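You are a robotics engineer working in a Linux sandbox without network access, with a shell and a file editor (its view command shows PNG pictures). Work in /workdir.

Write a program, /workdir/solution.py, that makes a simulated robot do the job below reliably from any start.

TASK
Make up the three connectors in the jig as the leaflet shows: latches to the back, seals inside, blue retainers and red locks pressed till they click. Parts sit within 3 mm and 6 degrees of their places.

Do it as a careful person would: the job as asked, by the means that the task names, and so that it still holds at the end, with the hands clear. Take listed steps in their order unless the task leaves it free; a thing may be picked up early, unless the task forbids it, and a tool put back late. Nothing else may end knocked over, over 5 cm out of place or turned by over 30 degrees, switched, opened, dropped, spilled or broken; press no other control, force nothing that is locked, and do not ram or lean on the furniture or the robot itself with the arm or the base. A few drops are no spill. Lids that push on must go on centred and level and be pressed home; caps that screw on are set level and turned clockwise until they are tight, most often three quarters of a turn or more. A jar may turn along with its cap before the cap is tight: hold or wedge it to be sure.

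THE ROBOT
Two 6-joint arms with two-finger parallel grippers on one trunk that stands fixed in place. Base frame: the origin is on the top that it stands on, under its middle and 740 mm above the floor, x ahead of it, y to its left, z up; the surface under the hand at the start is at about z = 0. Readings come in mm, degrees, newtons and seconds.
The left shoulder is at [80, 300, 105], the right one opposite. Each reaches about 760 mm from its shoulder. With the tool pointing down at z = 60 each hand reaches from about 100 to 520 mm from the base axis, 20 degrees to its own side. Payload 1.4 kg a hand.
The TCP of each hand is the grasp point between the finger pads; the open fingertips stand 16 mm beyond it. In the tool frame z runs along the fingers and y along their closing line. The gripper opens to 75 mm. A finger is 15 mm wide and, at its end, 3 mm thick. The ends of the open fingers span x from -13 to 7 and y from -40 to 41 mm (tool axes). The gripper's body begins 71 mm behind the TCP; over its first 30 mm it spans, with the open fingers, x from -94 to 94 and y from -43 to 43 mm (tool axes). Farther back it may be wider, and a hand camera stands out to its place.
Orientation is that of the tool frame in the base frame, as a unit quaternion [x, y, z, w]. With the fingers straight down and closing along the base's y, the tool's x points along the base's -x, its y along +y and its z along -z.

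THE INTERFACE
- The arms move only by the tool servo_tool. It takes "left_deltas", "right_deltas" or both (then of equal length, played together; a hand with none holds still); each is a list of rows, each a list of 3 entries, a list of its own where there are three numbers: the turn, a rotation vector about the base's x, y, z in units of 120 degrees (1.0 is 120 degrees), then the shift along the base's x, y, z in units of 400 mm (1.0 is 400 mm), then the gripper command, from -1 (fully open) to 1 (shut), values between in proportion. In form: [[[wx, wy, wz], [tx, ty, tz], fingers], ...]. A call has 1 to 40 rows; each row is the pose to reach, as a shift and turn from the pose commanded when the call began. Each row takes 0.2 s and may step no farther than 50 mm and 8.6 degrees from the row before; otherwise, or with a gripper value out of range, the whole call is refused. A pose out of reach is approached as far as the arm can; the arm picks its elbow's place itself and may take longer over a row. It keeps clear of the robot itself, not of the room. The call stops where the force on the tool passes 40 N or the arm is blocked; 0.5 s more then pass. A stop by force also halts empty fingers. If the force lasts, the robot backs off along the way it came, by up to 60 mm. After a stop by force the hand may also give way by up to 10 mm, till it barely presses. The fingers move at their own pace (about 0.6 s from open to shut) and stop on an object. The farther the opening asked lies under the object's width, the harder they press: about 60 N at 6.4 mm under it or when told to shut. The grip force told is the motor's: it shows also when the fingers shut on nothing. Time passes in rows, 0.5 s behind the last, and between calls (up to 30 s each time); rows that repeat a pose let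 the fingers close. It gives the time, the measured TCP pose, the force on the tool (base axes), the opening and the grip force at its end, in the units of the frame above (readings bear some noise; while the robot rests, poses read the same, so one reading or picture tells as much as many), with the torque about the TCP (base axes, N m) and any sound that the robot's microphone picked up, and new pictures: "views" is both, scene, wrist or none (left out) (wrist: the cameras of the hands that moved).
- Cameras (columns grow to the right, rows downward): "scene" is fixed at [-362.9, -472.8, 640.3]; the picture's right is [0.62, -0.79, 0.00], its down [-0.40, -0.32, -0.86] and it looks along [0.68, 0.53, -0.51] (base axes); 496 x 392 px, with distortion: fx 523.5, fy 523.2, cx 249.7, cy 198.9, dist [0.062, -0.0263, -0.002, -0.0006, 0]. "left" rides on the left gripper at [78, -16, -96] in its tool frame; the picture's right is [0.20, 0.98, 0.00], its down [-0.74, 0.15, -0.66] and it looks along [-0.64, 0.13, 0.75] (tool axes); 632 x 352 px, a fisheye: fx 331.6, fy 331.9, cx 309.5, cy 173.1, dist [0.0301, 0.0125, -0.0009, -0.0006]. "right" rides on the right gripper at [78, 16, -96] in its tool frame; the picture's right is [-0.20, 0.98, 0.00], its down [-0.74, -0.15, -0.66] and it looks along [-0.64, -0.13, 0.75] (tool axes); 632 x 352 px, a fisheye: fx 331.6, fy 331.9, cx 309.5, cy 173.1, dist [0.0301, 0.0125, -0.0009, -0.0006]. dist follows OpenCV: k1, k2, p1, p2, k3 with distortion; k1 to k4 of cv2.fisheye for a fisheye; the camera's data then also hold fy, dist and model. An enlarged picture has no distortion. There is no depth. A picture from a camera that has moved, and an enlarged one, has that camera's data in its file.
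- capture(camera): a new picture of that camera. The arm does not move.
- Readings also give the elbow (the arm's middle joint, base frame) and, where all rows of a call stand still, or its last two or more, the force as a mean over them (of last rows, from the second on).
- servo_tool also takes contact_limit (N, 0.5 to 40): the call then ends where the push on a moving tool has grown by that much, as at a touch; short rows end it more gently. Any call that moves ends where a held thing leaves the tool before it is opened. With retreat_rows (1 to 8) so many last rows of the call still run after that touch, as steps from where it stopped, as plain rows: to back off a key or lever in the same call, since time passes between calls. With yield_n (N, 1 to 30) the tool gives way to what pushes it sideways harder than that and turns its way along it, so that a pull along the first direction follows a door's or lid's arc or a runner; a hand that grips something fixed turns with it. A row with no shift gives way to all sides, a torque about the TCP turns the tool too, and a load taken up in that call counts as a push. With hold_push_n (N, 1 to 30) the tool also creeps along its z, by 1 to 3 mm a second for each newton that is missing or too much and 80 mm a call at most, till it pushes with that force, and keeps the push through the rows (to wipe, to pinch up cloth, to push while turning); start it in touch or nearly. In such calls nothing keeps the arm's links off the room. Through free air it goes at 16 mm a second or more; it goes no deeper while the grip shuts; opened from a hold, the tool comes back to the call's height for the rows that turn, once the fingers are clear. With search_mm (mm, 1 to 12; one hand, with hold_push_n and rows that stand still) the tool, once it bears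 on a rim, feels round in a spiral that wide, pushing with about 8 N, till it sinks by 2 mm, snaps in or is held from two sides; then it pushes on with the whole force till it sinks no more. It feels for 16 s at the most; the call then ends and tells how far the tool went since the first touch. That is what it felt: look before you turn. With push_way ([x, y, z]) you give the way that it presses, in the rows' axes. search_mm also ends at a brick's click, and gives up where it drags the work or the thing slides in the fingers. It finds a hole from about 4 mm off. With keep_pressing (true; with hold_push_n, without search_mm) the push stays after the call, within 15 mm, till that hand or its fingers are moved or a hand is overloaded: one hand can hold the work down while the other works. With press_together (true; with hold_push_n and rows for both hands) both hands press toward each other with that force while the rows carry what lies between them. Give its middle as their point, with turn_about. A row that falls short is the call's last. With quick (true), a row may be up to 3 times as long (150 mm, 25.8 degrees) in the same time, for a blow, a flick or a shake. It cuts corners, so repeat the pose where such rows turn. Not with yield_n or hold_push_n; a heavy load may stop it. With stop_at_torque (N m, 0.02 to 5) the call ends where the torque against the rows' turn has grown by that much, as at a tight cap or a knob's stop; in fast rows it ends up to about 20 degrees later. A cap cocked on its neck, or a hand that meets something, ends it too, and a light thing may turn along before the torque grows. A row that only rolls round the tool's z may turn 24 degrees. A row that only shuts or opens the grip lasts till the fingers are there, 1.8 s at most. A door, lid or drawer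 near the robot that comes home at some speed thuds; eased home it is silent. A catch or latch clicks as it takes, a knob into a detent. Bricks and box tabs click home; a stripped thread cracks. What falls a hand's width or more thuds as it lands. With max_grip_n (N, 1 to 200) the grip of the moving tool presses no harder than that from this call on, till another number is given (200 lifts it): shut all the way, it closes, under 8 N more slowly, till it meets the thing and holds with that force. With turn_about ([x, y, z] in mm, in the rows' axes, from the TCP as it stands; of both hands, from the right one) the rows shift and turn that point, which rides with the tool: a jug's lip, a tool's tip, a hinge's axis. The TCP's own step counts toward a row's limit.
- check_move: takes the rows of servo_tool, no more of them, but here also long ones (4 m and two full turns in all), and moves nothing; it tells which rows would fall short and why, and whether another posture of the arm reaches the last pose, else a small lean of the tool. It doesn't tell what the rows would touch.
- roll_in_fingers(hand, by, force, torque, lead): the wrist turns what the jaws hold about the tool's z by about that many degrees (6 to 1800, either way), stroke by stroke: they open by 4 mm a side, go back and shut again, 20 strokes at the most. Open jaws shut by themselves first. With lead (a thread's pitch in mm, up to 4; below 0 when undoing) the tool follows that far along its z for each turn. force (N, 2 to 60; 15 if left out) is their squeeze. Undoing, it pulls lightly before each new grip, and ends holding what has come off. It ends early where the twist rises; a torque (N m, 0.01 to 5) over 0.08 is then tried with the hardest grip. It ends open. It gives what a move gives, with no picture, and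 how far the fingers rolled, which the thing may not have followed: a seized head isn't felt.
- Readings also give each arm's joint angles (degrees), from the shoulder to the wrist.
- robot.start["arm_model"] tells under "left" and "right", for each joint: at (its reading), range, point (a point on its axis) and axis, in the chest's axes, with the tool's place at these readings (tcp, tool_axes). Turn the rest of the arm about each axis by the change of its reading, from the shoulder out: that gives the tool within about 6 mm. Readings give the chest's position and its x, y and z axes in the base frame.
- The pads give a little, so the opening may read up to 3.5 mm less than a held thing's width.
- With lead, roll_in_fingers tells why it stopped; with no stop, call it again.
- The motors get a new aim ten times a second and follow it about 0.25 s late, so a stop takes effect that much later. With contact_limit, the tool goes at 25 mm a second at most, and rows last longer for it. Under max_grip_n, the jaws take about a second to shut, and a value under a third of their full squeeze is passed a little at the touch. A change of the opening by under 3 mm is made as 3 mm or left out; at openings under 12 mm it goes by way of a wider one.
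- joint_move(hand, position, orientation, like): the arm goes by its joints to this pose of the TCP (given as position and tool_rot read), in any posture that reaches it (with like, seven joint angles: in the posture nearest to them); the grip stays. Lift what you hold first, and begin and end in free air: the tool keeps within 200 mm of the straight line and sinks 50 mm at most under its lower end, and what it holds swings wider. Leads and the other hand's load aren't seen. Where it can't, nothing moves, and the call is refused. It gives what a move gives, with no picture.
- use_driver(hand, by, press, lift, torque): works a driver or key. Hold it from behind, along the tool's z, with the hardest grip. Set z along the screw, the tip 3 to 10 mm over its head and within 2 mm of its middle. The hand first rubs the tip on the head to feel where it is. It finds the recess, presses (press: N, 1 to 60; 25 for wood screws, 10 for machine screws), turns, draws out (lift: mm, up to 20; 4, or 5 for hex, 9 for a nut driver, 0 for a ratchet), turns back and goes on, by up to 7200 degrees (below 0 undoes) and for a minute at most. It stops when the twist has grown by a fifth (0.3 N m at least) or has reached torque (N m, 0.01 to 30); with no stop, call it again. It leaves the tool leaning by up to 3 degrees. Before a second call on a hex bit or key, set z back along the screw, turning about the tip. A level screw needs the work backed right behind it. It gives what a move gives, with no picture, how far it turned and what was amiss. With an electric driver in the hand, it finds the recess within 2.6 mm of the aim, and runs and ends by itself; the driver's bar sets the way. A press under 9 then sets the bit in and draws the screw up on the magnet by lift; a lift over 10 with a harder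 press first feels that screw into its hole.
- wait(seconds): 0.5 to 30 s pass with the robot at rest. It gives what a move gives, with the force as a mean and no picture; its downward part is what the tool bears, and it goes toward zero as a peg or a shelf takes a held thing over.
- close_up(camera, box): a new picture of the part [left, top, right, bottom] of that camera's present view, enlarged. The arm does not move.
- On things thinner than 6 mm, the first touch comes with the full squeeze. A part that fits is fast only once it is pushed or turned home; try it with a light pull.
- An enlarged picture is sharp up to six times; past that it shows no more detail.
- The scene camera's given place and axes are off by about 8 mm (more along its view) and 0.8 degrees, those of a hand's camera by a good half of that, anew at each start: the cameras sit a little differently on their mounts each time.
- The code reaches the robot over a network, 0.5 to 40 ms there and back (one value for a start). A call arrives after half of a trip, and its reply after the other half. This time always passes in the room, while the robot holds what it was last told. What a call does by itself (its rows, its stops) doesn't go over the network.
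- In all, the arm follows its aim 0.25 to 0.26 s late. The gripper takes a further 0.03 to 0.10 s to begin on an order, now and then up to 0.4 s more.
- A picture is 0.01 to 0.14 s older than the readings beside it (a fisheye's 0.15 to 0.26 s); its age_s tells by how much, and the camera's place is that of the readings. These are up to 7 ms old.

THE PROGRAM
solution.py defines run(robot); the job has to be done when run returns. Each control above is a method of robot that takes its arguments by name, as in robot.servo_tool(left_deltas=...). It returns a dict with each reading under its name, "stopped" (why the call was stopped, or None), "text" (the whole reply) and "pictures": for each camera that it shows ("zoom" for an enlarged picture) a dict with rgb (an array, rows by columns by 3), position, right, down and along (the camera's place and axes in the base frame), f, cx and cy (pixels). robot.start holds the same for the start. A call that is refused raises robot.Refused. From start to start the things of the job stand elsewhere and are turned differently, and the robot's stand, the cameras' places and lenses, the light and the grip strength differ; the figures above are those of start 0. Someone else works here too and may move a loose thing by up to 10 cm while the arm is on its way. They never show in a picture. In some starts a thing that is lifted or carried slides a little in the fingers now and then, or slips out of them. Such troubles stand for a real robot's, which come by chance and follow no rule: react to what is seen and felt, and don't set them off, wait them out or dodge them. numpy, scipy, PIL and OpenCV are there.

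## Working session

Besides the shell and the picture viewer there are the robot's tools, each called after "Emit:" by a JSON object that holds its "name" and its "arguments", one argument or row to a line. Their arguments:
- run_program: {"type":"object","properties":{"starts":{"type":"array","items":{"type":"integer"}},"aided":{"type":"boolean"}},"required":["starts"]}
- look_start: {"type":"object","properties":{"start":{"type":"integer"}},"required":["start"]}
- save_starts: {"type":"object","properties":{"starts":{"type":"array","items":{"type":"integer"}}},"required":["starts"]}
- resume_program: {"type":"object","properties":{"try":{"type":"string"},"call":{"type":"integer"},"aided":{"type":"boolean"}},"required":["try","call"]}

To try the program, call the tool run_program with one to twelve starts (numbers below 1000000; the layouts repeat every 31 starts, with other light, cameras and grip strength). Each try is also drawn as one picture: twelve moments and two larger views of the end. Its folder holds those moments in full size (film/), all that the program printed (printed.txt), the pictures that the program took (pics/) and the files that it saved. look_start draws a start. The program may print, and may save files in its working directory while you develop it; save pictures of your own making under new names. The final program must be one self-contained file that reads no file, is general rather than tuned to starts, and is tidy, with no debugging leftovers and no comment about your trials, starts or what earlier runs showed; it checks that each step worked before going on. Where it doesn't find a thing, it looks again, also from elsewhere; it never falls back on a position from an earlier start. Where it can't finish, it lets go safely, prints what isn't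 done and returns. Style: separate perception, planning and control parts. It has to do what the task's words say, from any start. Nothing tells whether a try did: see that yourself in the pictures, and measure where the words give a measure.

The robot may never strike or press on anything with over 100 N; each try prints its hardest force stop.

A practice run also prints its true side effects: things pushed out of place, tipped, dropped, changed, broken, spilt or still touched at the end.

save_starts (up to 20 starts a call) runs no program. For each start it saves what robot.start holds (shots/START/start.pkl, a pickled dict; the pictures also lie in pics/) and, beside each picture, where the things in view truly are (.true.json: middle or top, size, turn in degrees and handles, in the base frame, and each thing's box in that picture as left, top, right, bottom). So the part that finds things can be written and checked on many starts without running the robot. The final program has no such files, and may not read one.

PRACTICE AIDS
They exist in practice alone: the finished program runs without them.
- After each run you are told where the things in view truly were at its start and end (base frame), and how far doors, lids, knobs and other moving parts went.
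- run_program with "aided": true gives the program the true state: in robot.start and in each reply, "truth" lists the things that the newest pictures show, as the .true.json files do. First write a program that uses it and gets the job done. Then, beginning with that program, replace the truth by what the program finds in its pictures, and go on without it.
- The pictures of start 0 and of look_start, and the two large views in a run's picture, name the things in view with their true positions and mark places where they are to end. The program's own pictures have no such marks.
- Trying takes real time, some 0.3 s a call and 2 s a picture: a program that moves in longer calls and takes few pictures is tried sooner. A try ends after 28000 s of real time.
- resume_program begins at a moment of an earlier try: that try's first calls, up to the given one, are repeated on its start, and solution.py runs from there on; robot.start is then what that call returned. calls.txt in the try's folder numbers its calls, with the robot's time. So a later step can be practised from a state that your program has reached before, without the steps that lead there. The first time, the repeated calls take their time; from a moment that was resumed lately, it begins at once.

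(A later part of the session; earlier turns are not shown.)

```bash
cd /workdir; cat dev/p3_vision.py dev/p4_find.py
```

```text
# ====================================================================================== perception

class View:
    """A picture with its camera. The frame is the camera's pose: x right, y down, z along."""

    def __init__(self, picture, frame=None, gains=1.0):
        self.rgb = np.minimum(picture["rgb"] * gains, 255).astype(np.float32)
        axes = np.array([picture["right"], picture["down"], picture["along"]], float).T
        self.frame = pose(picture["position"], Rotation.from_matrix(axes).as_matrix()) if frame is None else frame
        self.focal = np.array([picture["f"], picture.get("fy", picture["f"])])
        self.centre = np.array([picture["cx"], picture["cy"]])
        self.model, self.dist = picture.get("model"), np.array(picture.get("dist", ()), float)
        self.size = np.array(self.rgb.shape[1::-1])
        self.smooth = cv2.GaussianBlur(self.rgb, (0, 0), 0.9)
        self.blockers, self.cache = [], {}

    @property
    def eye(self):
        return self.frame[:3, 3]

    def project(self, points):
        local = apply(inverse(self.frame), np.atleast_2d(points))
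        flat = local[:, :2] / np.maximum(local[:, 2:], 1e-3)
        k = self.dist
        if self.model == "fisheye":
            angle = np.arctan2(np.linalg.norm(local[:, :2], axis=1), local[:, 2]).clip(0, 1.6)[:, None]
            flat = unit(local[:, :2]) * angle * (1 + sum(k[i] * angle ** (2 * i + 2) for i in range(4)))
        elif self.model:
            x, y = flat.T
            r2 = np.minimum(x * x + y * y, 1.5)
            gain = 1 + k[0] * r2 + k[1] * r2 ** 2 + k[4] * r2 ** 3
            flat = np.c_[x * gain + 2 * k[2] * x * y + k[3] * (r2 + 2 * x * x),
                         y * gain + 2 * k[3] * x * y + k[2] * (r2 + 2 * y * y)]
        return flat * self.focal + self.centre

    def rays(self, pixels):
        flat = (np.atleast_2d(pixels).astype(float) - self.centre) / self.focal
        if self.model:
            undo = cv2.fisheye.undistortPoints if self.model == "fisheye" else cv2.undistortPoints
            flat = undo(flat[:, None], np.eye(3), self.dist)[:, 0]
        return unit(np.c_[flat, np.ones(len(flat))]) @ self.frame[:3, :3].T

    def on_level(self, pixels, height):
        rays = self.rays(pixels)
        return self.eye + rays * ((height - self.eye[2]) / np.minimum(rays[:, 2:], -1e-3))

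    def holds(self, pixels, border=0):
        return ((pixels >= border) & (pixels <= self.size - 1 - border)).all(axis=-1)

    def scale(self, point):
        """Pixels to the millimetre at a point."""
        pixels = self.project([point, point + self.frame[:3, 0], point + self.frame[:3, 1]])
        return float(np.linalg.norm(pixels[1:] - pixels[0], axis=1).mean())

    def blocked(self, points):
        hidden = np.zeros(len(points), bool)
        for shape, frame, margin in self.blockers:
            back = inverse(frame)
            hidden |= shape.hides(apply(back, points), apply(back, self.eye), margin)
        return hidden

    def covered(self, grow, count=None):
        """The pixels that show the blockers (or the first few: the fingers come first), and so many more around them."""
        mask = sum((silhouette(self, shape, frame) for shape, frame, _ in self.blockers[:count]), np.zeros(self.size[::-1], np.uint8))
        return cv2.dilate(mask, np.ones((2 * grow + 1,) * 2, np.uint8)) > 0

    def tint(self, colour):
        """How much each pixel looks like the colour, from 0 to 1."""
        if colour not in self.cache:
            self.cache[colour] = likeness(self.smooth, colour)
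        return self.cache[colour]


def ramp(value, zero, one):
    return np.clip((value - zero) / (one - zero), 0, 1)


def likeness(rgb, colour):
    red, green, blue = np.moveaxis(np.log(rgb + 6), -1, 0)
    warm, cool, light = red - green, blue - green, rgb.max(axis=-1)
    if colour == "orange":
        share = ramp(warm, 0.15, 0.35) * ramp(cool, -0.2, -0.4)
    elif colour == "red":
        share = ramp(warm, 0.25, 0.5) * ramp(cool, -0.4, -0.2)
    elif colour == "blue":
        share = ramp(cool, 0.1, 0.22) * ramp(cool - warm, 0.2, 0.4)
    elif colour == "slate":
        share = ramp(cool, -0.06, 0.06) * ramp(cool - warm, 0.1, 0.3)
    elif colour == "green":
        share = ramp(warm, -0.08, -0.16) * ramp(cool, 0.03, -0.04)
    elif colour == "white":
        share = ramp(warm, -0.16, -0.06) * ramp(warm, 0.35, 0.22) * ramp(cool, -0.5, -0.35) * ramp(light, 55, 90)
    else:
        share = ramp(np.abs(warm), 0.2, 0.1) * ramp(light, 110, 80)
    return share.astype(np.float32)


def sample(image, pixels):
    flat = pixels.astype(np.float32).reshape(len(pixels), -1, 2)
    values = cv2.remap(image, flat, None, cv2.INTER_LINEAR, borderMode=cv2.BORDER_REPLICATE)
    return values.reshape(pixels.shape[:-1] + image.shape[2:])


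class Outline:
    """Points on the edges of a shape that a view should show, with their normals in the picture."""

    def __init__(self, view, shape, frame, step=9.0):
        eye = apply(inverse(frame), view.eye)
        spacing = step / view.scale(view.eye + view.rays(view.size / 2)[0] * length(eye - shape.middle))
        index, share = shape.samples(max(spacing, 0.5))
        local, tangent, across, shows, contour = shape.on_edges(index, share, eye)
        points = apply(frame, local)
        pixels = view.project(points)
        along = view.project(apply(frame, local + 0.1 * tangent)) - pixels
        keep = shows & view.holds(pixels, 3) & (np.linalg.norm(along, axis=1) > 0.025 * step / spacing)
        keep[keep] = ~shape.hides(local[keep], eye) & ~view.blocked(points[keep])
        self.index, self.share, self.local, self.pixels = index[keep], share[keep], local[keep], pixels[keep]
        self.along = unit(along[keep])
        normal = self.along[:, ::-1] * (1, -1)
        outward = view.project(apply(frame, self.local + 0.1 * across[keep])) - self.pixels
        self.normal = normal * np.sign((normal * outward).sum(axis=1, keepdims=True) + 1e-12)
        beyond = self.local + 0.4 * across[keep]
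        beyond += unit(beyond - eye) * 2 * length(shape.high - shape.low)
        self.rim = (contour & shape.outline[index])[keep] & ~shape.hides(beyond, eye, 0.0)
        soft = ~contour[keep] & shape.soft[self.index]
        self.weight = shape.weight[self.index] * np.where(self.rim, 1.0, np.where(soft, 0.08, 0.6))

    def __len__(self):
        return len(self.index)


def edge_candidates(view, outline, colour, reach):
    """Along each normal: where the picture has edges (offsets in pixels) and how fit each one is."""
    steps = np.arange(-reach - 4, reach + 5, dtype=float)
    line = outline.pixels[:, None] + outline.normal[:, None] * steps[None, :, None]
    profile = sum(sample(view.smooth, line + outline.along[:, None] * s) for s in (-2, 0, 2)) / 3
    slope = (profile[:, 2:] - profile[:, :-2]) / 2
    grey = slope.mean(axis=2, keepdims=True)
    strength = np.sqrt(grey[..., 0] ** 2 + 2 * ((slope - grey) ** 2).sum(axis=2))
    before, peak, after = strength[:, 2:-4], strength[:, 3:-3], strength[:, 4:-2]
    offsets = steps[4:-4] + np.clip((after - before) / (2 * (2 * peak - before - after) + 1e-6), -0.5, 0.5)
    contrast = peak / (profile[:, 4:-4].mean(axis=2) + 40)
    fitness = ((peak >= before) & (peak > after)) * ramp(contrast, 0.008, 0.05)
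    like = likeness(profile, colour)
    inside, outside = like[:, 1:-7], like[:, 7:-1]
    rim = 0.1 + 0.9 * inside * (1 - 0.6 * outside)
    return offsets, fitness * np.where(outline.rim[:, None], rim, 1.0)


class Fit:
    """A shape's pose as found in pictures; score is the share of its edges that were found."""

    def __init__(self, shape, frame, score=0.0, support=0.0):
        self.shape, self.frame, self.score, self.support = shape, frame, score, support


def refine(views, shape, start, reach=(14, 6, 3), slack=(10.0, 6.0), prior=None):
    """Move a shape till its edges lie on those of the pictures; slack is the prior's (mm, degrees)."""
    prior = start if prior is None else prior
    stiffness = 1 / np.concatenate([np.broadcast_to(s, 3) for s in slack]) ** 2
    frame, score, support = start, 0.0, 0.0
    for span in reach:
        sets = []
        for view in views:
            outline = Outline(view, shape, frame)
            if len(outline) > 5:
                sets.append((view, outline, *edge_candidates(view, outline, shape.colour, span)))
        if not sets:
            return Fit(shape, frame)
        for sigma in np.geomspace(span / 2, max(span / 6, 0.7), 5):
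            pivot = apply(frame, shape.middle)
            error = np.r_[pivot - apply(prior, shape.middle), difference(frame, prior)[1]]
            normal, pull = np.diag(stiffness), -stiffness * error
            found = support = 0.0
            for view, outline, offsets, fitness in sets:
                points = apply(frame, outline.local)
                pixels = view.project(points)
                gaps = offsets - ((pixels - outline.pixels) * outline.normal).sum(axis=1)[:, None]
                odds = fitness * np.exp(-0.5 * (gaps / sigma) ** 2)
                total = odds.sum(axis=1)
                gap = (odds * gaps).sum(axis=1) / (total + 1e-9)
                trust = 0.15 * outline.weight * total / (total + 0.15) / sigma ** 2
                rate = np.stack([((view.project(points + 0.1 * axis) - pixels) * outline.normal).sum(axis=1)
                                 for axis in np.eye(3)], axis=1) / 0.1
                jacobian = np.c_[rate, np.radians(np.cross(points - pivot, rate))]
                normal += jacobian.T @ (jacobian * trust[:, None])
                pull += jacobian.T @ (trust * gap)
                near = (fitness * np.exp(-0.5 * (gaps / 1.5) ** 2)).max(axis=1)
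                found += (outline.weight * ramp(near, 0.05, 0.3)).sum()
                support += outline.weight.sum()
            step = np.linalg.solve(normal, pull)
            frame, score = nudged(frame, step[:3], step[3:], pivot), found / support
    return Fit(shape, frame, score, support)


def sized(view, fit):
    """A lock's fit, marked down where there is more red round it: a lock also fits inside a larger one."""
    if fit.shape.colour == "red":
        inner = cv2.dilate(silhouette(view, fit.shape, fit.frame), np.ones((11, 11), np.uint8))
        band = (cv2.dilate(inner, np.ones((15, 15), np.uint8)) > inner) & ~view.covered(2, 1)
        for shape, frame, _ in view.blockers:
            if shape.colour == "red":
                band &= silhouette(view, shape, frame) == 0
        fit.score -= 2 * (view.tint("red")[band] > 0.5).sum() / max(1, band.sum())
    return fit


def silhouette(view, shape, frame, shrink=1):
    mask = np.zeros(tuple(view.size[::-1] // shrink), np.uint8)
    for corners in shape.corners:
        pixels = (view.project(apply(frame, corners)).clip(-4000, 4000) + 0.5) / shrink - 0.5
        cv2.fillConvexPoly(mask, cv2.convexHull(np.round(pixels * 8).astype(np.int32)), 1, shift=3)
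    return mask


def edge_maps(view, shrink):
    """Edge strength of the reduced picture across each of eight directions."""
    if shrink not in view.cache:
        small = cv2.resize(view.smooth, tuple(view.size // shrink), interpolation=cv2.INTER_AREA)
        small = np.log(small + 25)
        small = 2.0 * small - 1.4 * small.mean(axis=2, keepdims=True)
        dx, dy = (cv2.Sobel(small, cv2.CV_32F, *order, scale=1 / 8) for order in ((1, 0), (0, 1)))
        full = np.sqrt((dx ** 2 + dy ** 2).sum(axis=2)) + 1e-6
        maps = []
        for angle in np.arange(8) * np.pi / 8:
            part = np.linalg.norm(dx * np.cos(angle) + dy * np.sin(angle), axis=2)
            strength = (ramp(full, 0.01, 0.08) * (part / full) ** 6).astype(np.float32)
            maps.append(cv2.GaussianBlur(strength, (0, 0), 0.9))
        view.cache[shrink] = maps
    return view.cache[shrink]


def sweep(view, shape, guess, radius):
    """Slide a shape across the picture, by up to radius mm, to where edges and colour fit best."""
    middle = apply(guess, shape.middle)
    scale = view.scale(middle)
    shrink = int(np.clip(round(scale * 0.7), 1, 6))
    blockers, view.blockers = view.blockers, []
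    outline = Outline(view, shape, guess, 2.5 * shrink)
    view.blockers = blockers
    if len(outline) < 10:
        return Fit(shape, guess)
    reach = int(radius * scale / shrink) + 1
    pad = reach + 4
    key = (shape.colour, shrink, pad)
    if key not in view.cache:
        tint = cv2.resize(view.tint(shape.colour), tuple(view.size // shrink), interpolation=cv2.INTER_AREA)
        view.cache[key] = [np.pad(m, pad) for m in edge_maps(view, shrink) + [tint]]
    maps = view.cache[key]

    def window(image, pixel):
        column, row = np.round(pixel).astype(int) + pad
        return image[row - reach:row + reach + 1, column - reach:column + reach + 1]

    total = np.zeros((2 * reach + 1,) * 2, np.float32)
    bins = np.round(np.arctan2(outline.normal[:, 1], outline.normal[:, 0]) * 8 / np.pi).astype(int) % 8
    for pixel, normal, direction, weight, rim in zip((outline.pixels + 0.5) / shrink - 0.5, outline.normal, bins,
                                                     outline.weight, outline.rim):
        total += weight * window(maps[direction], pixel)
        if rim:
            total += weight * 0.5 * (window(maps[8], pixel - 2 * normal) - 0.7 * window(maps[8], pixel + 2 * normal))
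    row, column = np.unravel_index(total.argmax(), total.shape)
    ray = view.rays(view.project(middle) + np.array([column - reach, row - reach]) * shrink)[0]
    shift = view.eye + ray * length(middle - view.eye) - middle
    return Fit(shape, nudged(guess, shift), float(total.max() / (outline.weight.sum() + 5)))


def best(fits, count=1):
    return sorted(fits, key=lambda fit: -fit.score)[:count]


def find_fingers(view, opening):
    """Where the fingers truly are, in a view whose frame is the camera's given place on the hand."""
    shape = fingers_shape(opening)
    shape.middle = FINGERTIP
    rough = [sweep(view, shape, pose(unit(FINGERTIP - view.eye) * depth), 12) for depth in range(-21, 22, 3)]
    return best(refine([view], shape, fit.frame, (10, 6, 3, 3), (15, 0.6), np.eye(4)) for fit in best(rough, 3))[0]


def colour_gains(view, fingers):
    """The gains that give the fingers their known grey, and so take out a camera's colour cast."""
    inside = cv2.erode(silhouette(view, fingers.shape, fingers.frame), np.ones((9, 9), np.uint8)) > 0
    gains = np.exp((0.0, 0.0, -0.07) - np.median(np.log(view.smooth + 6)[inside] - np.log(view.smooth[inside][:, 1:2] + 6), axis=0))
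    return gains / gains.min()


def blobs(view, colour, height, areas, hidden=None):
    """The places, on a level, of the patches of a colour whose area (square mm) is in a range."""
    mask = view.tint(colour) > 0.5
    if hidden is not None:
        mask &= ~hidden
    count, _, stats, centres = cv2.connectedComponentsWithStats(mask.astype(np.uint8))
    places = []
    for label in range(1, count):
        if stats[label, cv2.CC_STAT_AREA] >= 12 and view.rays(centres[label])[0, 2] < -0.25:
            place = view.on_level(centres[label], height)[0]
            if areas[0] < stats[label, cv2.CC_STAT_AREA] / view.scale(place) ** 2 < areas[1]:
                places.append(place)
    return places


def find_jig(view):
    """The jig in a wide view, from pairs of patches that lie as far apart as two of its nests."""
    rough = []
    for a, b in permutations(blobs(view, "slate", PLATE_TOP + NEST_RIM, (400, 3500))[:12], 2):
        for first, second in combinations(NESTS, 2):
            stretch = (second - first) / length(b - a)
            if abs(stretch - 1) < 0.2:
                rot = turn(Z, heading(b - a))
                origin = view.eye + (a - view.eye) * stretch - rot @ (first, 0, NEST_RIM - 3)
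                rough.append(sweep(view, JIG, pose(origin, rot), 10))
    fits = [refine([view], JIG, fit.frame, (12, 8, 5, 3, 3), (30, 6)) for fit in best(rough, 4)]
    return best(fits + [Fit(JIG, np.eye(4))])[0]


def track(view, shape, guess, radius, slack, depths=(0,), yaws=(0,)):
    """Find a shape near a guessed pose. Depths and yaws are further guesses to start from."""
    middle = apply(guess, shape.middle)
    rough = [sweep(view, shape, nudged(guess, unit(middle - view.eye) * depth, Z * yaw, middle), radius)
             for depth in depths for yaw in yaws]
    starts = [fit.frame for fit in best(rough, 3)] + [guess]
    return best(refine([view], shape, start, (12, 6, 3, 3), slack, guess) for start in starts)[0]


def table_map(views, points):
    """For each point on the table: 1 if a view shows bare table there, -1 if all show else, 0 if none sees it."""
    bare, seen = np.zeros(points.shape[:2], bool), np.zeros(points.shape[:2], bool)
    for view in views:
        pixels = view.project(points.reshape(-1, 3)).reshape(*points.shape[:2], 2)
        shown = view.holds(pixels) & (sample(view.covered(4).astype(np.float32), pixels) == 0) & (pixels[..., 1] < 0.84 * view.size[1])
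        bare |= shown & (sample(view.tint("green"), pixels) > 0.5)
        seen |= shown
    return (2.0 * bare - seen).astype(np.float32)


def find_leaflet(views, jig, cell=3.0):
    """The leaflet behind the jig: a straight edge of its width, with bare table before and beside it."""
    template = np.zeros((int(90 / cell), int(450 / cell)), np.float32)
    front, side = int(12 / cell), int(15 / cell)
    template[:front] = 1.0
    template[front:3 * front, :side] = template[front:3 * front, -side:] = 4.0
    template[front:, side:-side] = -0.4
    template[front:2 * front, side:-side] = -1.0
    xs, ys = np.meshgrid(np.arange(-450, 450, cell), np.arange(40, 480, cell))
    grid = np.stack([xs, ys, 0 * xs], axis=-1)
    level = pose((*jig[:2, 3], 0), jig[:3, :3])
    wide = np.stack(np.meshgrid(np.arange(-660, 660, cell), np.arange(-660, 660, cell), [0.0]), axis=-1)[:, :, 0]
    chart, fits = table_map(views, apply(level, wide)), []
    for yaw in np.arange(-45, 45.1, 1.0):
        turned = sample(chart, (grid @ turn(Z, yaw).T + 660)[..., :2] / cell)
        scores = cv2.matchTemplate(turned, template, cv2.TM_CCORR) / np.abs(template).sum()
        row, column = np.unravel_index(scores.argmax(), scores.shape)
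        foot = grid[row + front, column + template.shape[1] // 2]
        fits.append(Fit(LEAFLET, level @ pose(rot=turn(Z, yaw)) @ pose(foot, turn(X, -LEAFLET_LEAN)), scores.max()))
    return best(fits)[0]


def find_walls(views, jig, bases, cell=6.0):
    """Blocks, in the jig's frame, beyond the table's back and its ends: walls may stand there."""
    steps = np.arange(-720, 720, cell)
    grid = np.stack(np.meshgrid(steps, steps, [-PLATE_TOP]), axis=-1)[:, :, 0]
    bare = grid[cv2.erode((table_map(views, apply(jig, grid)) > 0).astype(np.uint8), np.ones((5, 5), np.uint8)) > 0]
    walls = []
    for way in (-X, X, Y):
        edge = np.percentile(bare @ way, 99.7)
        if edge < 690 and edge > (apply(inverse(jig), bases) @ way).max() + 300:
            walls.append(way * (edge + 1000) + np.array([[-1000.0], [1000.0]]))
    return walls


def resting(shape, rot, place, floor=0.0):
    """The pose of a shape that touches a level, turned so, with its middle over a place."""
    frame = pose(rot=rot)
    return pose((*(place - apply(frame, shape.middle))[:2], floor - apply(frame, shape.points)[:, 2].min()), rot)


def lies_flat(shape, frame):
    return frame[2, :3] @ upward(frame) > 0.995 and apply(frame, shape.points)[:, 2].min() < 3.0


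def identify(view, kind, place, sizes, floor=0.0, leaning=False):
    """The part of a kind that lies about a place, on a level: on its usual face, or else in any attitude."""
    usual = turn(X, 90 if kind == "lock" else 0)
    attitudes = [usual]
    if leaning:
        attitudes = [turn(turn(Z, way) @ X, tilt) @ usual for tilt in (15, 35) for way in range(0, 360, 45)]
        attitudes += [turn(axis, angle) @ usual for axis, angle in ((X, 0), (X, 90), (X, -90), (X, 180), (Y, 90), (Y, -90))]
    fits = []
    for shape in (SHAPES[kind][size] for size in sizes):
        rough = [sweep(view, shape, resting(shape, turn(Z, yaw) @ rot, place, floor), 22)
                 for rot in attitudes for yaw in range(0, 180 if kind in ("seal", "retainer") and not leaning else 360, 15 if leaning else 10)]
        for fit in best(rough, 8 if leaning else 3):
            prior = resting(shape, fit.frame[:3, :3], apply(fit.frame, shape.middle), floor)
            slack = ((10, 10, 5), 10) if leaning else ((10, 10, 1.5), (1, 1, 10))
            fits.append(sized(view, refine([view], shape, fit.frame, (10, 6, 4, 3), slack, prior)))
    return best(fits)[0]


def convincing(fit, leniency=0.0, support=25):
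    return fit.score > (0.72 if fit.shape.colour == "white" else 0.85) - leniency and fit.support > support


def bare_spots(views, jig, cell=5.0):
    """Places about the jig where the views show nothing but table within 40 mm."""
    xs, ys = np.meshgrid(np.arange(-400, 400, cell), np.arange(-250, 150, cell))
    grid = apply(pose((*jig[:2, 3], 0), jig[:3, :3]), np.stack([xs, ys, 0 * xs], axis=-1))
    bare = cv2.distanceTransform(np.pad(table_map(views, grid) > 0, 1).astype(np.uint8), cv2.DIST_L2, 5)[1:-1, 1:-1]
    return list(grid[::6, ::6][bare[::6, ::6] * cell > 40])
```

```bash
cd /workdir; cat dev/p6_arm.py dev/p7_bench.py
```

```text
# ========================================================================================= control

class Trouble(Exception):
    """A step did not go as planned."""


class Arm:
    """Moves one arm along paths of joint readings, and takes its camera's pictures."""
    STIFFNESS = np.array([80.0, 80.0, 80.0, 10.0, 10.0, 10.0])      # N m per radian
    LAG = np.array([0.25, 0.48, 0.40, 0.42, 0.47, 0.44])            # how far friction holds a joint back
    EASE = (0.3, 0.55, 0.75, 0.88, 0.95, 1.0)

    def __init__(self, robot, name):
        self.robot, self.name = robot, name
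        self.model = ArmModel(robot.start, name)
        self.chain = self.model.chain
        self.lens = View(robot.start["pictures"][name])
        self.clicks, self.failures = 0, []
        self.read(robot.start)
        self.aim, self.lead, self.synced = self.joints, np.zeros(6), False
        self.grip, self.gains, self.calibrated = -1.0, 1.0, False

    def read(self, reply):
        self.reply, self.opening = reply, reply[self.name + "_width"]
        heard = str(reply.get("heard", ""))
        self.clicks += heard.count("snap") + heard.count("click") - heard.count("pop")
        angles = np.array(reply[self.name + "_joint angles"])[Chain.JOINTS]
        finer = self.chain.solve(read_tool(reply, self.name), angles)
        self.joints = angles if finer is None else finer

    @property
    def hand(self):
        return self.model.hand(self.joints)

    def sync(self):
        """Make the commanded pose a known one. The hand has to be in free air."""
        tool = self.chain.forward(self.joints)
        quaternion = Rotation.from_matrix(tool[:3, :3]).as_quat()
        try:
            reply = self.robot.joint_move(hand=self.name, position=tool[:3, 3].tolist(), orientation=quaternion.tolist(),
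                                          like=np.insert(self.joints, 2, 0.0).tolist())
        except self.robot.Refused:
            return
        self.aim, self.synced = self.joints, True
        self.read(reply)

    def rows(self, aims, grip):
        """The aims as the robot's rows. Each turn is taken the way round that follows from the one before."""
        origin, last, rows = self.chain.forward(self.aim), np.zeros(3), []
        for aim in aims:
            shift, spin = difference(self.chain.forward(aim), origin)
            last = min((spin, spin - 360 * unit(spin), spin + 360 * unit(spin)), key=lambda other: length(other - last))
            rows.append([(last / 120).tolist(), (shift / 400).tolist(), grip])
        return {self.name + "_deltas": rows}

    def allows(self, route, grip):
        """Whether the robot would go through the postures without meeting itself or a joint's end."""
        aims = [aim for a, b in zip([self.aim] + route, route) for aim in joint_line(a, b, 6.0)[1:]]
        picks = np.unique(np.linspace(0, len(aims) - 1, 40).round().astype(int))
        try:
            return "fall short" not in self.robot.check_move(**self.rows([aims[i] for i in picks], grip))["text"]
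        except self.robot.Refused:
            return False

    def permits(self, postures, opening):
        """Whether the robot would go through the postures, coming from above."""
        above = [np.r_[folded(joints[0])[:5], joints[5]] for joints in (self.aim, postures[0])]
        return self.allows(above + postures, 1 - min(opening, 75) / 37.5)

    def play(self, aims, hold=1, **options):
        """Command the joints through the aims, one row to each unless they lie far apart."""
        aims = [row for a, b in zip([self.aim] + aims, aims) for row in self.rows_between(a, b, 1.1)] + [aims[-1]] * hold
        for first in range(0, len(aims), 22):
            batch = aims[first:first + 22]
            self.read(self.robot.servo_tool(**self.rows(batch, self.grip), **options))
            self.aim = batch[-1]
            if self.reply["stopped"] or "out of reach" in self.reply["text"]:
                self.aim, self.synced = self.joints, False
                raise Trouble(f"the {self.name} arm was stopped: {self.reply['stopped'] or 'out of reach'}")

    def follow(self, path, pace=1.0, **options):
        """Move through postures, with each joint's aim ahead of it by its lag."""
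        aims, last = [self.aim], self.joints
        for joints in path:
            self.lead = np.where(np.abs(joints - last) > 0.12, self.LAG * np.sign(joints - last), self.lead)
            aims += self.rows_between(aims[-1], joints + self.lead, pace)
            last = joints
        self.play(aims[1:], **options)

    def rows_between(self, start, goal, pace):
        tools = [self.chain.forward(joints) for joints in np.linspace(start, goal, 5)]
        size = max(max(length(shift) / 36, length(spin) / 7) for shift, spin in map(difference, tools[1:], tools))
        return list(np.linspace(start, goal, 2 + int(4 * size / pace))[1:])

    def reach(self, hand, seed=None):
        joints = self.model.solve(hand, self.joints if seed is None else seed, margin=0.5)
        if joints is None:
            raise Trouble(f"a pose is out of the {self.name} arm's reach")
        return joints

    def slide(self, hand, step=8.0, **options):
        """Move the fingers along a straight line."""
        start = self.hand
        shift, spin = difference(hand, start)
        path = [self.joints]
        for share in np.linspace(0, 1, 2 + int(max(length(shift), 2 * length(spin)) / step))[1:]:
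            path.append(self.reach(nudged(start, share * shift, share * spin), path[-1]))
        self.follow(path[1:], **options)

    def lift(self, height):
        """Go straight up by a height, or as far as the arm reaches."""
        start, path = self.hand, [self.joints]
        for rise in np.linspace(0, height, 2 + int(height / 8))[1:]:
            joints = self.model.solve(nudged(start, rise * Z), path[-1], margin=0.5)
            if joints is None:
                break
            path.append(joints)
        if path[1:]:
            self.follow(path[1:], pace=0.3)

    def settle(self, hand, point, tolerance=0.6, way=-Z, tries=4):
        """Ease the hand down to a pose, till a point of it lies within the tolerance, sideways.

        Friction leaves a joint at a known lag only after a fair move, so each joint takes a run-up.
        """
        goal = self.reach(hand)
        travel = goal - self.reach(nudged(hand, -12 * way), goal)
        signs = np.where(np.abs(travel) > 0.3, np.sign(travel), (1, 1, 1, 1, 1, 1))
        if abs(travel[4]) <= 0.3:
            swing = self.chain.jacobian(goal)[1][:3]
            signs[4] = -signs[0] * np.sign(swing[:, 0] @ swing[:, 4])
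        travel = signs * np.maximum(np.abs(travel), 1.8)
        self.lead = self.LAG * signs
        for _ in range(tries):
            run_up = self.rows_between(self.aim, goal - travel, 0.6) + [goal - travel]
            self.play(run_up + [goal + self.lead - (1 - share) * travel for share in self.EASE])
            miss = apply(hand, point) - apply(self.hand, point)
            if length(np.cross(miss, way)) < tolerance and abs(miss @ way) < 1.2:
                break
            self.lead = self.lead + 0.6 * (goal - self.joints)

    def descend(self, hand):
        """Go on down from a settled pose, in one smooth move."""
        start, goal = self.aim, self.reach(hand) + self.lead
        count = max(4, int(length(hand[:3, 3] - self.hand[:3, 3]) / 3.5))
        shares = 1 - np.linspace(1, 0, count + 1)[1:] ** 1.5
        self.play([start + share * (goal - start) for share in shares])

    def push(self, hand, point, force):
        """Aim at a pose, and so far beyond it that a point of the hand presses with a force (a vector, in N)."""
        joints = self.reach(hand)
        jacobian = self.chain.jacobian(joints)[1]
        lever = hand[:3, :3] @ point
        torques = (np.degrees(jacobian[:3].T @ force) + jacobian[3:].T @ np.cross(lever, force)) / 1000
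        self.play(self.rows_between(self.aim, joints + self.lead + np.degrees(torques / self.STIFFNESS), 0.15))

    def over(self, hand, point):
        """How far a point of the hand is above where it would be at a pose."""
        return float(apply(self.hand, point)[2] - apply(hand, point)[2])

    def set_fingers(self, opening, squeeze=200):
        self.grip = float(np.clip(1 - opening / 37.5, -1, 1))
        self.play([self.aim], hold=6 if squeeze < 200 else 3, max_grip_n=squeeze)

    def view_of(self, picture):
        view = View(picture, gains=self.gains)
        finer = self.chain.solve(view.frame @ inverse(self.model.given_mount), self.joints)
        view.joints = self.joints = self.joints if finer is None else finer
        view.frame = self.model.camera(self.joints)
        view.blockers = [(fingers_shape(self.opening), self.hand, 0.8)]
        return view

    def look(self):
        return self.view_of(self.robot.capture(camera=self.name)["pictures"][self.name])

    def zoom(self, point, radius):
        """An enlarged picture of what lies within a radius of a point."""
        lens = self.lens
        lens.frame = self.model.camera(self.joints)
        half = float(np.clip(radius * lens.scale(point), 30, lens.size.min() / 2 - 1))
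        middle = np.clip(lens.project(point)[0], half, lens.size - half - 0.5)
        reply = self.robot.close_up(camera=self.name, box=np.r_[middle - half, middle + half].tolist())
        return self.view_of(reply["pictures"]["zoom"])


class Bench:
    """The two arms at the work place: safe travel, calibration and the search for the parts."""

    def __init__(self, robot):
        self.arms = {name: Arm(robot, name) for name in ("left", "right")}
        self.scene = Scene([arm.model.base for arm in self.arms.values()])
        self.rng = np.random.default_rng(0)

    @property
    def clicks(self):
        return sum(arm.clicks for arm in self.arms.values())

    def other(self, arm):
        return next(other for other in self.arms.values() if other is not arm)

    def obstacles(self, arm, skip=None, parked=False):
        """What an arm has to keep clear of, with the other arm where it is or where it is parked."""
        other = self.other(arm)
        return self.scene.obstacles(other.model.balls(PARKED if parked else other.joints, 75)[-9:], skip)

    def clearance(self, arm, skip=None, load=(), floor=0.0):
        """A function of the joints: the gap to the obstacles, and to a level that the hand is to stay over."""
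        obstacles = self.obstacles(arm, skip)

        def gap(joints):
            balls = arm.model.balls(joints, arm.opening, load)
            return min(obstacles.clearance(balls), (balls[:, 2] - balls[:, 3]).min() - floor)
        return gap

    def access(self, arm, skip=None):
        return Access(arm.model, self.obstacles(arm, skip, parked=True), arm.permits, arm.failures)

    def travel(self, arm, joints, skip=None, load=(), floor=32.0):
        if not arm.synced:
            arm.sync()
        for route in routes(arm.model, arm.joints, joints, self.clearance(arm, skip, load, floor), self.rng):
            if arm.allows(route, arm.grip):
                return arm.follow(route, pace=0.7 if len(load) else 1.0)
        raise Trouble(f"no free way for the {arm.name} arm")

    def visit(self, arm, joints, floor=32.0):
        """Go to a posture to look from, if that can be done."""
        try:
            if self.clearance(arm)(joints) > 15 and arm.permits([joints], arm.opening):
                self.travel(arm, joints, floor=floor)
                return True
        except Trouble:
            pass
        return False

    def look_at(self, arm, point):
        """Bring the camera to some new place from which it sees a point close by, if that can be done."""
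        postures = viewpoints(arm.model, point, (170, 210), self.clearance(arm), self.rng, 8, 16)
        return any(self.visit(arm, joints) for joints in postures)

    def park(self, arm):
        if np.abs(arm.joints - PARKED).max() > 4:
            self.travel(arm, PARKED)

    def see(self, view, skip=None):
        """Let a view know the things that may hide others in it."""
        view.blockers += [(shape, frame, 0.4) for shape, frame in self.scene.things(skip) if shape is not LEAFLET]
        return view

    def prepare(self):
        """Fold the arms, learn where the fingers are in their cameras, then find the jig and the leaflet."""
        for arm in self.arms.values():
            arm.sync()
            arm.follow([folded(arm.joints[0])])
            self.find_fingers(arm)
        for arm in self.arms.values():
            views = self.swing(arm, range(100, -81, -30), folded)
            jig = max(map(find_jig, views), key=lambda fit: fit.score * min(fit.support, 90))
            if jig.score > 0.75:
                self.scene.jig = pose((*jig.frame[:2, 3], PLATE_TOP), turn(Z, heading(jig.frame[:3, 0])))
                self.scene.leaflet = find_leaflet(views, self.scene.jig).frame
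                self.scene.fixed.append((find_walls(views, self.scene.jig, self.scene.bases), self.scene.jig))
                self.calibrate(arm)
                for view in views:
                    view.frame = arm.model.camera(view.joints)
                    view.blockers = [(view.blockers[0][0], arm.model.hand(view.joints), 0.8)]
                self.scene.leaflet = find_leaflet(views, self.scene.jig).frame
                self.scene.fixed[-1] = find_walls(views, self.scene.jig, self.scene.bases), self.scene.jig
                self.scene.spots = bare_spots(views, self.scene.jig)
                return
            arm.follow([PARKED])
        raise Trouble("the jig was not found")

    def find_fingers(self, arm):
        for swing in (-35, -15, -55, 10):
            arm.follow([folded(swing)])
            view = arm.zoom(apply(arm.hand, FINGERTIP), 56)
            view.frame, view.blockers = arm.model.given_mount, []
            fingers = find_fingers(view, arm.opening)
            if fingers.score > 0.85:
                arm.model.mount = arm.model.camera_on_hand = inverse(fingers.frame) @ view.frame
                arm.gains = colour_gains(view, fingers)
                return
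        raise Trouble(f"the {arm.name} camera does not show the fingers")

    def swing(self, arm, swings, posture):
        views = []
        for swing in swings:
            arm.follow([posture(swing)])
            views.append(arm.look())
        return views

    def calibrate(self, arm):
        """Look at the jig from postures that differ widely, and fit the arm's model to what is seen."""
        scene, first = self.scene, not self.other(arm).calibrated
        self.park(self.other(arm))
        farthest = max(300, length(scene.jig[:2, 3] - arm.model.base[:2]) - 150)
        postures = viewpoints(arm.model, scene.jig[:3, 3], (200, farthest), self.clearance(arm, floor=55), self.rng, 40, 28)
        visited, sightings = [folded(0) + 300], []
        while postures and len(sightings) < 9 and len(visited) < 18:
            postures.sort(key=lambda joints: min(length((joints - old) * (1, 1, 1, 1, 1, 0.5)) for old in visited))
            visited.append(postures.pop())
            if not self.visit(arm, visited[-1], floor=55):
                continue
            fit = find_jig(arm.look()) if len(sightings) < 3 else Fit(JIG, scene.jig, 1.0)
            if fit.score > 0.5:
                view = arm.zoom(apply(fit.frame, JIG.middle), 135)
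                view.blockers += [(shape_of(part), fit.frame @ inverse(scene.jig) @ scene.parts[part], 2.0) for part in scene.seated]
                fit = track(view, JIG, fit.frame, 10, (10, 3), depths=(-6, 0, 6))
                if fit.score > 0.85:
                    sightings.append((view.joints, inverse(view.frame) @ fit.frame))
                    scene.jig, misfits = calibrate(arm.model, sightings, scene.jig, not first)
        if len(sightings) < 4 or np.median(misfits) > 3:
            raise Trouble(f"the {arm.name} arm could not be calibrated")
        arm.calibrated = True

    def inspect(self, arm, kinds, farthest, thorough, rejected):
        """Look for patches of the parts' colours in the camera's view, and enlarge those that are new."""
        scene, wide = self.scene, arm.look()
        for kind in kinds:
            colour, sizes = SHAPES[kind][0].colour, [size for size in range(3) if (kind, size) not in scene.seated]
            alike = {colour} | ({"slate"} if colour == "white" or colour == "blue" and not thorough else set())
            wide.blockers[1:] = [(shape, frame, 0) for shape, frame in scene.things() if shape.colour in alike or shape is LEAFLET]
            hidden = wide.covered(3)
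            hidden[int(0.84 * wide.size[1]):] = True
            for place in blobs(wide, colour, 20 if kind == "housing" else 7, (60, 4000), hidden):
                if (length(place - wide.eye) > farthest or not wide.holds(wide.project(place)[0], 8)
                        or sum(length(place - old) < 20 for old in rejected) >= 2
                        or length(place - scene.jig[:3, 3]) > 520 or all((kind, size) in scene.parts for size in sizes)):
                    continue
                view, raised = self.see(arm.zoom(place, 48)), scene.landing(wide.eye, place)
                for leaning, spot in product((False, True)[:1 + thorough], (place, raised)[:1 + (raised[2] > place[2] + 3)]):
                    fit = identify(view, kind, spot, sizes, spot[2] - place[2], leaning)
                    if convincing(fit):
                        scene.enter((kind, SHAPES[kind].index(fit.shape)), fit.frame)
                        break
                else:
                    rejected.append(place)

    def survey(self, wanted, rounds=None):
        """Search with one arm and then the other, from more and more postures, till the parts are found."""
        def missing():
            return sorted({part[0] for part in wanted if part not in self.scene.parts})

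        first, second = sorted(self.arms.values(), key=lambda arm: length(arm.model.base - self.scene.jig[:3, 3]))
        for arm, posture, farthest, thorough in ((first, "sideways", 400, False), (first, "ahead", 480, False),
                                                 (first, "backways", 480, True), (first, "far", 620, True),
                                                 (first, "sideways", 480, True),
                                                 (second, "sideways", 480, False), (second, "ahead", 620, True))[:rounds]:
            rejected = []
            for swing in sorted(range(-90 if arm is first else 10, 111, 25), reverse=arm.joints[0] > 10):
                if not missing():
                    return
                self.enlist(arm)
                if self.visit(arm, np.r_[swing, LOOKOUTS[posture]]):
                    self.inspect(arm, missing(), farthest, thorough, rejected)

    def enlist(self, arm):
        """Get an arm ready for work, with the other one out of its way."""
        self.park(self.other(arm))
        if not arm.calibrated:
            self.calibrate(arm)
```

```bash
cd /workdir; sed -n 1,260p dev/p5_plan.py
```

```text
class ArmModel:
    """An arm as it truly is: its chain, its stand, the offsets of its joint readings and its camera's mount."""

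    def __init__(self, start, hand):
        self.chain = Chain(start, hand)
        self.base = self.chain.points[0]
        self.given_mount = inverse(read_tool(start, hand)) @ View(start["pictures"][hand]).frame
        self.mount = self.camera_on_hand = self.given_mount
        self.offsets, self.stand = np.zeros(6), np.eye(4)

    def camera(self, joints):
        return self.stand @ self.chain.forward(joints + self.offsets) @ self.mount

    def hand(self, joints):
        return self.camera(joints) @ inverse(self.camera_on_hand)

    def solve(self, hand, seed=None, margin=4.0):
        """The joint readings that put the fingers at a pose, at least a margin within their limits."""
        tool = inverse(self.stand) @ hand @ self.camera_on_hand @ inverse(self.mount)
        wrist = apply(tool, WRIST) - self.base
        if np.hypot(*wrist[:2]) < 60 or length(wrist) > 610:
            return None
        if seed is None:
            roll = wrap(heading(tool[:3, 1]) - 90 - heading(wrist))
            seed = np.array([-heading(wrist) * self.chain.mirror, 20, 110, 50, 90, roll * self.chain.mirror])
        joints = self.chain.solve(tool, seed + self.offsets)
        if joints is None:
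            return None
        joints = wrap(joints - self.offsets)
        return joints if self.freedom(joints) >= margin else None

    def freedom(self, joints):
        return float(np.minimum(joints - self.chain.limits[:, 0], self.chain.limits[:, 1] - joints).min())

    def balls(self, joints, opening, load=()):
        """Balls (x, y, z, radius) that cover the hand, the points of its load and the links from the elbow on."""
        links = self.stand @ self.chain.links(joints + self.offsets)
        hand = links[-1] @ self.chain.tool @ self.mount @ inverse(self.camera_on_hand)
        points = np.einsum("jab,jb->ja", links[:, :3, :3], self.chain.points) + links[:, :3, 3]
        limb = np.vstack([np.linspace(points[2], points[3], 6), points[4:], apply(hand, WRIST * (1, 1, 0.7))])
        local = np.vstack([hand_balls(round(opening)), *(np.r_[point, 0.0] for point in load)])
        return np.vstack([np.c_[apply(hand, local[:, :3]), local[:, 3]], np.c_[limb, np.full(len(limb), 46.0)]])


def read_tool(reply, hand):
    return pose(reply[hand + "_position"], Rotation.from_quat(reply[hand + "_tool_rot"]).as_matrix())


def calibrate(model, sightings, jig, fixed):
    """Fit the joint offsets, the mount and the stand to sightings (joints, the jig in the camera's frame).

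    The fingers are taken to be about where they were read at the start.
    Returns the jig's pose, which is fitted too unless it is fixed, and each sighting's misfit in mm.
    """
    def unpack(values):
        model.offsets = values[:6]
        model.mount = nudged(model.camera_on_hand, values[6:9], values[9:12], FINGERTIP)
        model.stand = nudged(np.eye(4), spin=(*values[15:17], 0), about=model.base)
        model.stand[:3, 3] += model.chain.tool[:3, 3] + values[12:15] - model.hand(model.chain.home)[:3, 3]
        return pose((*(jig[:2, 3] + values[17:19]), PLATE_TOP), turn(Z, heading(jig[:3, 0]) + values[19]))

    def misfits(frame):
        return np.array([np.concatenate(difference(model.camera(joints) @ seen, frame)) * (1, 1, 1, 2.5, 2.5, 2.5)
                         for joints, seen in sightings])

    spread = np.r_[1.0, 1.0, 1.0, 3.0, 3.0, 5.0, np.full(3, 1.5), np.full(3, 0.6), 3.0, 3.0, 2.0, 0.6, 0.6,
                   np.array([40, 40, 10]) * (0.005 if fixed else 1)]
    result = least_squares(lambda values: np.r_[misfits(unpack(values)).ravel() / 0.6, values / spread],
                           np.zeros(20), loss="soft_l1", f_scale=2.0)
    frame = unpack(result.x)
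    return jig if fixed else frame, np.linalg.norm(misfits(frame), axis=1)


@lru_cache(maxsize=None)
def hand_balls(opening):
    """Balls on the fingers, the gripper's body and the camera, in the hand's frame."""
    balls = []
    for z in (15, 12, 9, 6, 2, -3, -9, -16, -25, -36, -48, -58):
        far = np.interp(-z, (-15, -2, 36, 54, 62), (-5, -16, -42, -75, -105))
        thick, radius = np.interp(-z, (-15, 11, 62), (2.5, 7.3, 29)), 1.0 + (15 - z) * 0.07
        for x in np.linspace(far + 0.5, 6.5, 2 + int((7 - far) / (3 + 2 * radius))):
            balls += [(x, side * (opening / 2 + y), z, radius) for side in (-1, 1) for y in (1.0, thick - 0.5)]
    balls += [(x, y, -82, 17) for x in range(-90, 1, 18) for y in (-32, -11, 11, 32)]
    balls += [(x, y, -100, 27) for x in (25, 55, 80) for y in (-20, 20)]
    return np.array(balls)


class Obstacles:
    """The table top and a set of boxes."""

    def __init__(self, placed, balls):
        boxes = [(frame @ pose((low + high) / 2), (high - low) / 2) for blocks, frame in placed for low, high in blocks]
        boxes += [(pose(ball[:3]), np.full(3, 0.85 * ball[3])) for ball in balls]
        self.centres = np.array([frame[:3, 3] for frame, _ in boxes])
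        self.rots = np.array([frame[:3, :3] for frame, _ in boxes])
        self.halves = np.array([half for _, half in boxes])

    def distances(self, points, which=slice(None)):
        beyond = np.abs((points[None] - self.centres[which, None]) @ self.rots[which]) - self.halves[which, None]
        return np.linalg.norm(np.maximum(beyond, 0), axis=2) + np.minimum(beyond.max(axis=2), 0)

    def clearance(self, balls, table=True):
        """The smallest gap that the balls leave, up to 30 mm."""
        near = self.distances(balls[::8, :3]).min(axis=1) < 130
        gaps = self.distances(balls[:, :3], near) - balls[:, 3]
        return float(min(gaps.min(initial=30.0), (balls[:, 2] - balls[:, 3]).min() if table else 30.0))


def joint_line(start, goal, step=2.0):
    return list(np.linspace(start, goal, 2 + int(np.abs(goal - start).max() / step)))


def folded(swing):
    """The joints of a posture with the hand high up and near its own base."""
    return np.array([swing, -18.0, 113.0, 83.0, 90.0, 0.0])


PARKED = folded(-35)
LOOKOUTS = {"sideways": (-18, 113, 83, 90, -70), "backways": (-18, 113, 83, 90, 70),
            "ahead": (-12, 95, 83, 90, 0), "far": (12, 72, 83, 90, 0)}      # the joints after the first


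def routes(model, start, goal, clearance, rng, margin=14.0):
    """Yield lists of postures from start to goal between which the arm stays clear."""
    def ladder(joints):
        """The postures straight above one, as far up as that gains room."""
        rungs, gaps = [joints], [clearance(joints)]
        while len(rungs) < 10 and min(gaps[0], 3) - 1 < gaps[-1] < margin + 6:
            above = model.solve(nudged(model.hand(rungs[-1]), 10 * Z), rungs[-1], margin=1)
            if above is None:
                break
            rungs.append(above)
            gaps.append(clearance(above))
        return rungs[:1 + int(np.argmax(np.array(gaps) - 0.5 * np.arange(len(gaps))))]

    def free(joints):
        needs = [least + 0.3 * np.abs(joints - end).max() for least, end in zip(margins, ends)]
        return clearance(joints) >= min(margin, *needs)

    def drawn_in(joints, share):
        return joints + share * (folded(joints[0]) - joints) * (1, 1, 1, 1, 1, 0)

    up, down = [start], [goal]
    for attempt in range(-1, 200):
        if attempt == 0:
            up, down = ladder(start), ladder(goal)
        if attempt <= 0:
            ends = up[-1], down[-1]
            margins = [min(margin, clearance(end) - 1.0) for end in ends]
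        shares = [(0, 0.2, 0.5, 1)[max(attempt, 0)]] * 2 if attempt < 4 else rng.uniform(0, 1, 2)
        vias = [drawn_in(end, share) for end, share in zip(ends, shares)]
        if attempt >= 4:
            cruise = rng.uniform((0, -22, -15, -25, -10, -110), (0, 10, 22, 3, 10, 110))
            vias[1:1] = [folded(end[0] + rng.uniform(-25, 25)) + cruise for end in ends][:attempt % 3]
        route = [ends[0], *vias, ends[1]]
        if all(map(free, vias)) and all(free(joints) for a, b in zip(route, route[1:]) for joints in joint_line(a, b, 2.5)):
            yield up[1:] + vias + down[::-1]


def viewpoints(model, target, distances, clearance, rng, count, margin):
    """Random clear postures from which the camera sees a point beyond the fingertips."""
    postures = []
    for _ in range(60 * count):
        rot = turn(rng.normal(0, 14, 3) * (1, 1, 0), 1.0) @ turn(Z, rng.uniform(0, 360)) @ DOWN
        sight = model.camera_on_hand[:3, :3] @ unit(np.array([rng.uniform(-0.15, 0.15), -0.27, 1.0]))
        origin = target - rot @ (model.camera_on_hand[:3, 3] + sight * rng.uniform(*distances))
        joints = model.solve(pose(origin, rot))
        if joints is not None and clearance(joints) >= margin:
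            postures.append(joints)
            if len(postures) == count:
                break
    return postures


class Scene:
    """What is known of the work place. A part is named by its kind and size."""

    def __init__(self, bases):
        self.fixed = [(ROBOT_STAND, np.eye(4))] + [(ARM_FOOT, pose((*base[:2], 0))) for base in bases]
        self.bases, self.jig, self.leaflet = bases, None, None
        self.parts, self.seated, self.spots = {}, set(), []

    def enter(self, part, frame):
        """Note a loose part. One that was taken for it before is then of another size."""
        shape = shape_of(part)
        for other in [other for other in self.parts if other[0] == part[0] and other not in self.seated]:
            if length(apply(self.parts[other], shape_of(other).middle) - apply(frame, shape.middle)) < 9:
                del self.parts[other]
        spare = [(part[0], size) for size in range(3) if (part[0], size) not in self.parts]
        if part in self.parts and spare:
            self.parts[min(spare, key=lambda other: abs(other[1] - part[1]))] = self.parts[part]
        self.parts[part] = frame

    def things(self, skip=None):
        fixtures = [(shape, frame) for shape, frame in ((JIG, self.jig), (LEAFLET, self.leaflet)) if frame is not None]
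        return fixtures + [(shape_of(part), frame) for part, frame in self.parts.items() if part != skip]

    def obstacles(self, balls, skip=None):
        return Obstacles(self.fixed + [(shape.blocks, frame) for shape, frame in self.things(skip)], balls)

    def landing(self, eye, place):
        """Where a part would be that lies on the first thing in the line of sight to a place."""
        points = np.linspace(place + (eye - place) * (75 - place[2]) / (eye[2] - place[2]), place, 36)
        things = Obstacles([(shape.blocks, frame) for shape, frame in self.things()], ())
        near = things.distances(points).min(axis=0) < min(place[2], 12) - 1
        return points[near.argmax()] if near.any() else place

    def receiver(self, part):
        """The shape and pose of what takes a part."""
        housing = ("housing", part[1])
        if part == housing:
            return JIG, self.jig
        return CAPPED[part[1]] if part[0] == "lock" else shape_of(housing), self.parts[housing]

    def seat(self, part):
        return self.receiver(part)[1] @ seat_in_receiver(part)


class Grasp:
    """The hand's pose in a part's frame, the width between the fingers there, and what speaks against it."""

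    def __init__(self, frame, width, spare, cost):
        self.frame, self.width, self.opening, self.cost = frame, width, width + spare, cost
        self.closed = self      # the grasp as it is once the fingers have closed

    def lopsided(self, shift):
        """The same grasp begun with the hand to one side and wider open: one finger sweeps the part to the other."""
        spare = self.opening - self.width + 2 * abs(shift)
        grasp = Grasp(self.frame @ pose(shift * Y), self.width, spare, self.cost + abs(shift))
        grasp.closed = self
        return grasp


def tumbles_needed(kind, up):
    """How many quarter turns a part is from an attitude in which it can be taken to be put in."""
    return int(up[2] < 1 and up[1] == 0) if kind == "lock" else 1 - int(up[2])


def grasps(part, frame, to_insert):
    """The ways to take a part that lies at a pose, either to insert it or only to move it."""
    def add(rot, on_part, on_hand, cost):
        found.append(Grasp(pose(on_part - rot @ on_hand, rot), width, spare, cost + 1.5 * (14 - spare)))

    kind, shape, up, found = part[0], shape_of(part), upward(frame), []
    if to_insert and tumbles_needed(kind, up):
        return found
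    for closing, spare in product((X, -X, Y, -Y, Z, -Z), (14, 8)):
        if closing @ up:
            continue
        rot, width = np.array([np.cross(up, closing), closing, -up]).T, (shape.high - shape.low) @ np.abs(closing)
        point = CORES[kind] + closing * ((shape.middle - CORES[kind]) @ closing)
        point = point - up * min(4.0, point @ up - (shape.points @ up).min() - 2.5)
        cost = 0 if closing[0] else 10
        if not to_insert:
            for tilt in (0, 10, -10, 20, -20, 33, -33, 40, -40):
                add(rot @ turn(Y, tilt), point, (0.5 - np.sign(tilt) * 4.5, 0, 16), cost + abs(tilt) + 15 * (abs(tilt) > 33))
        elif kind == "lock" and rot[2, 0] < 0:
            for tilt in (28, 20):
```

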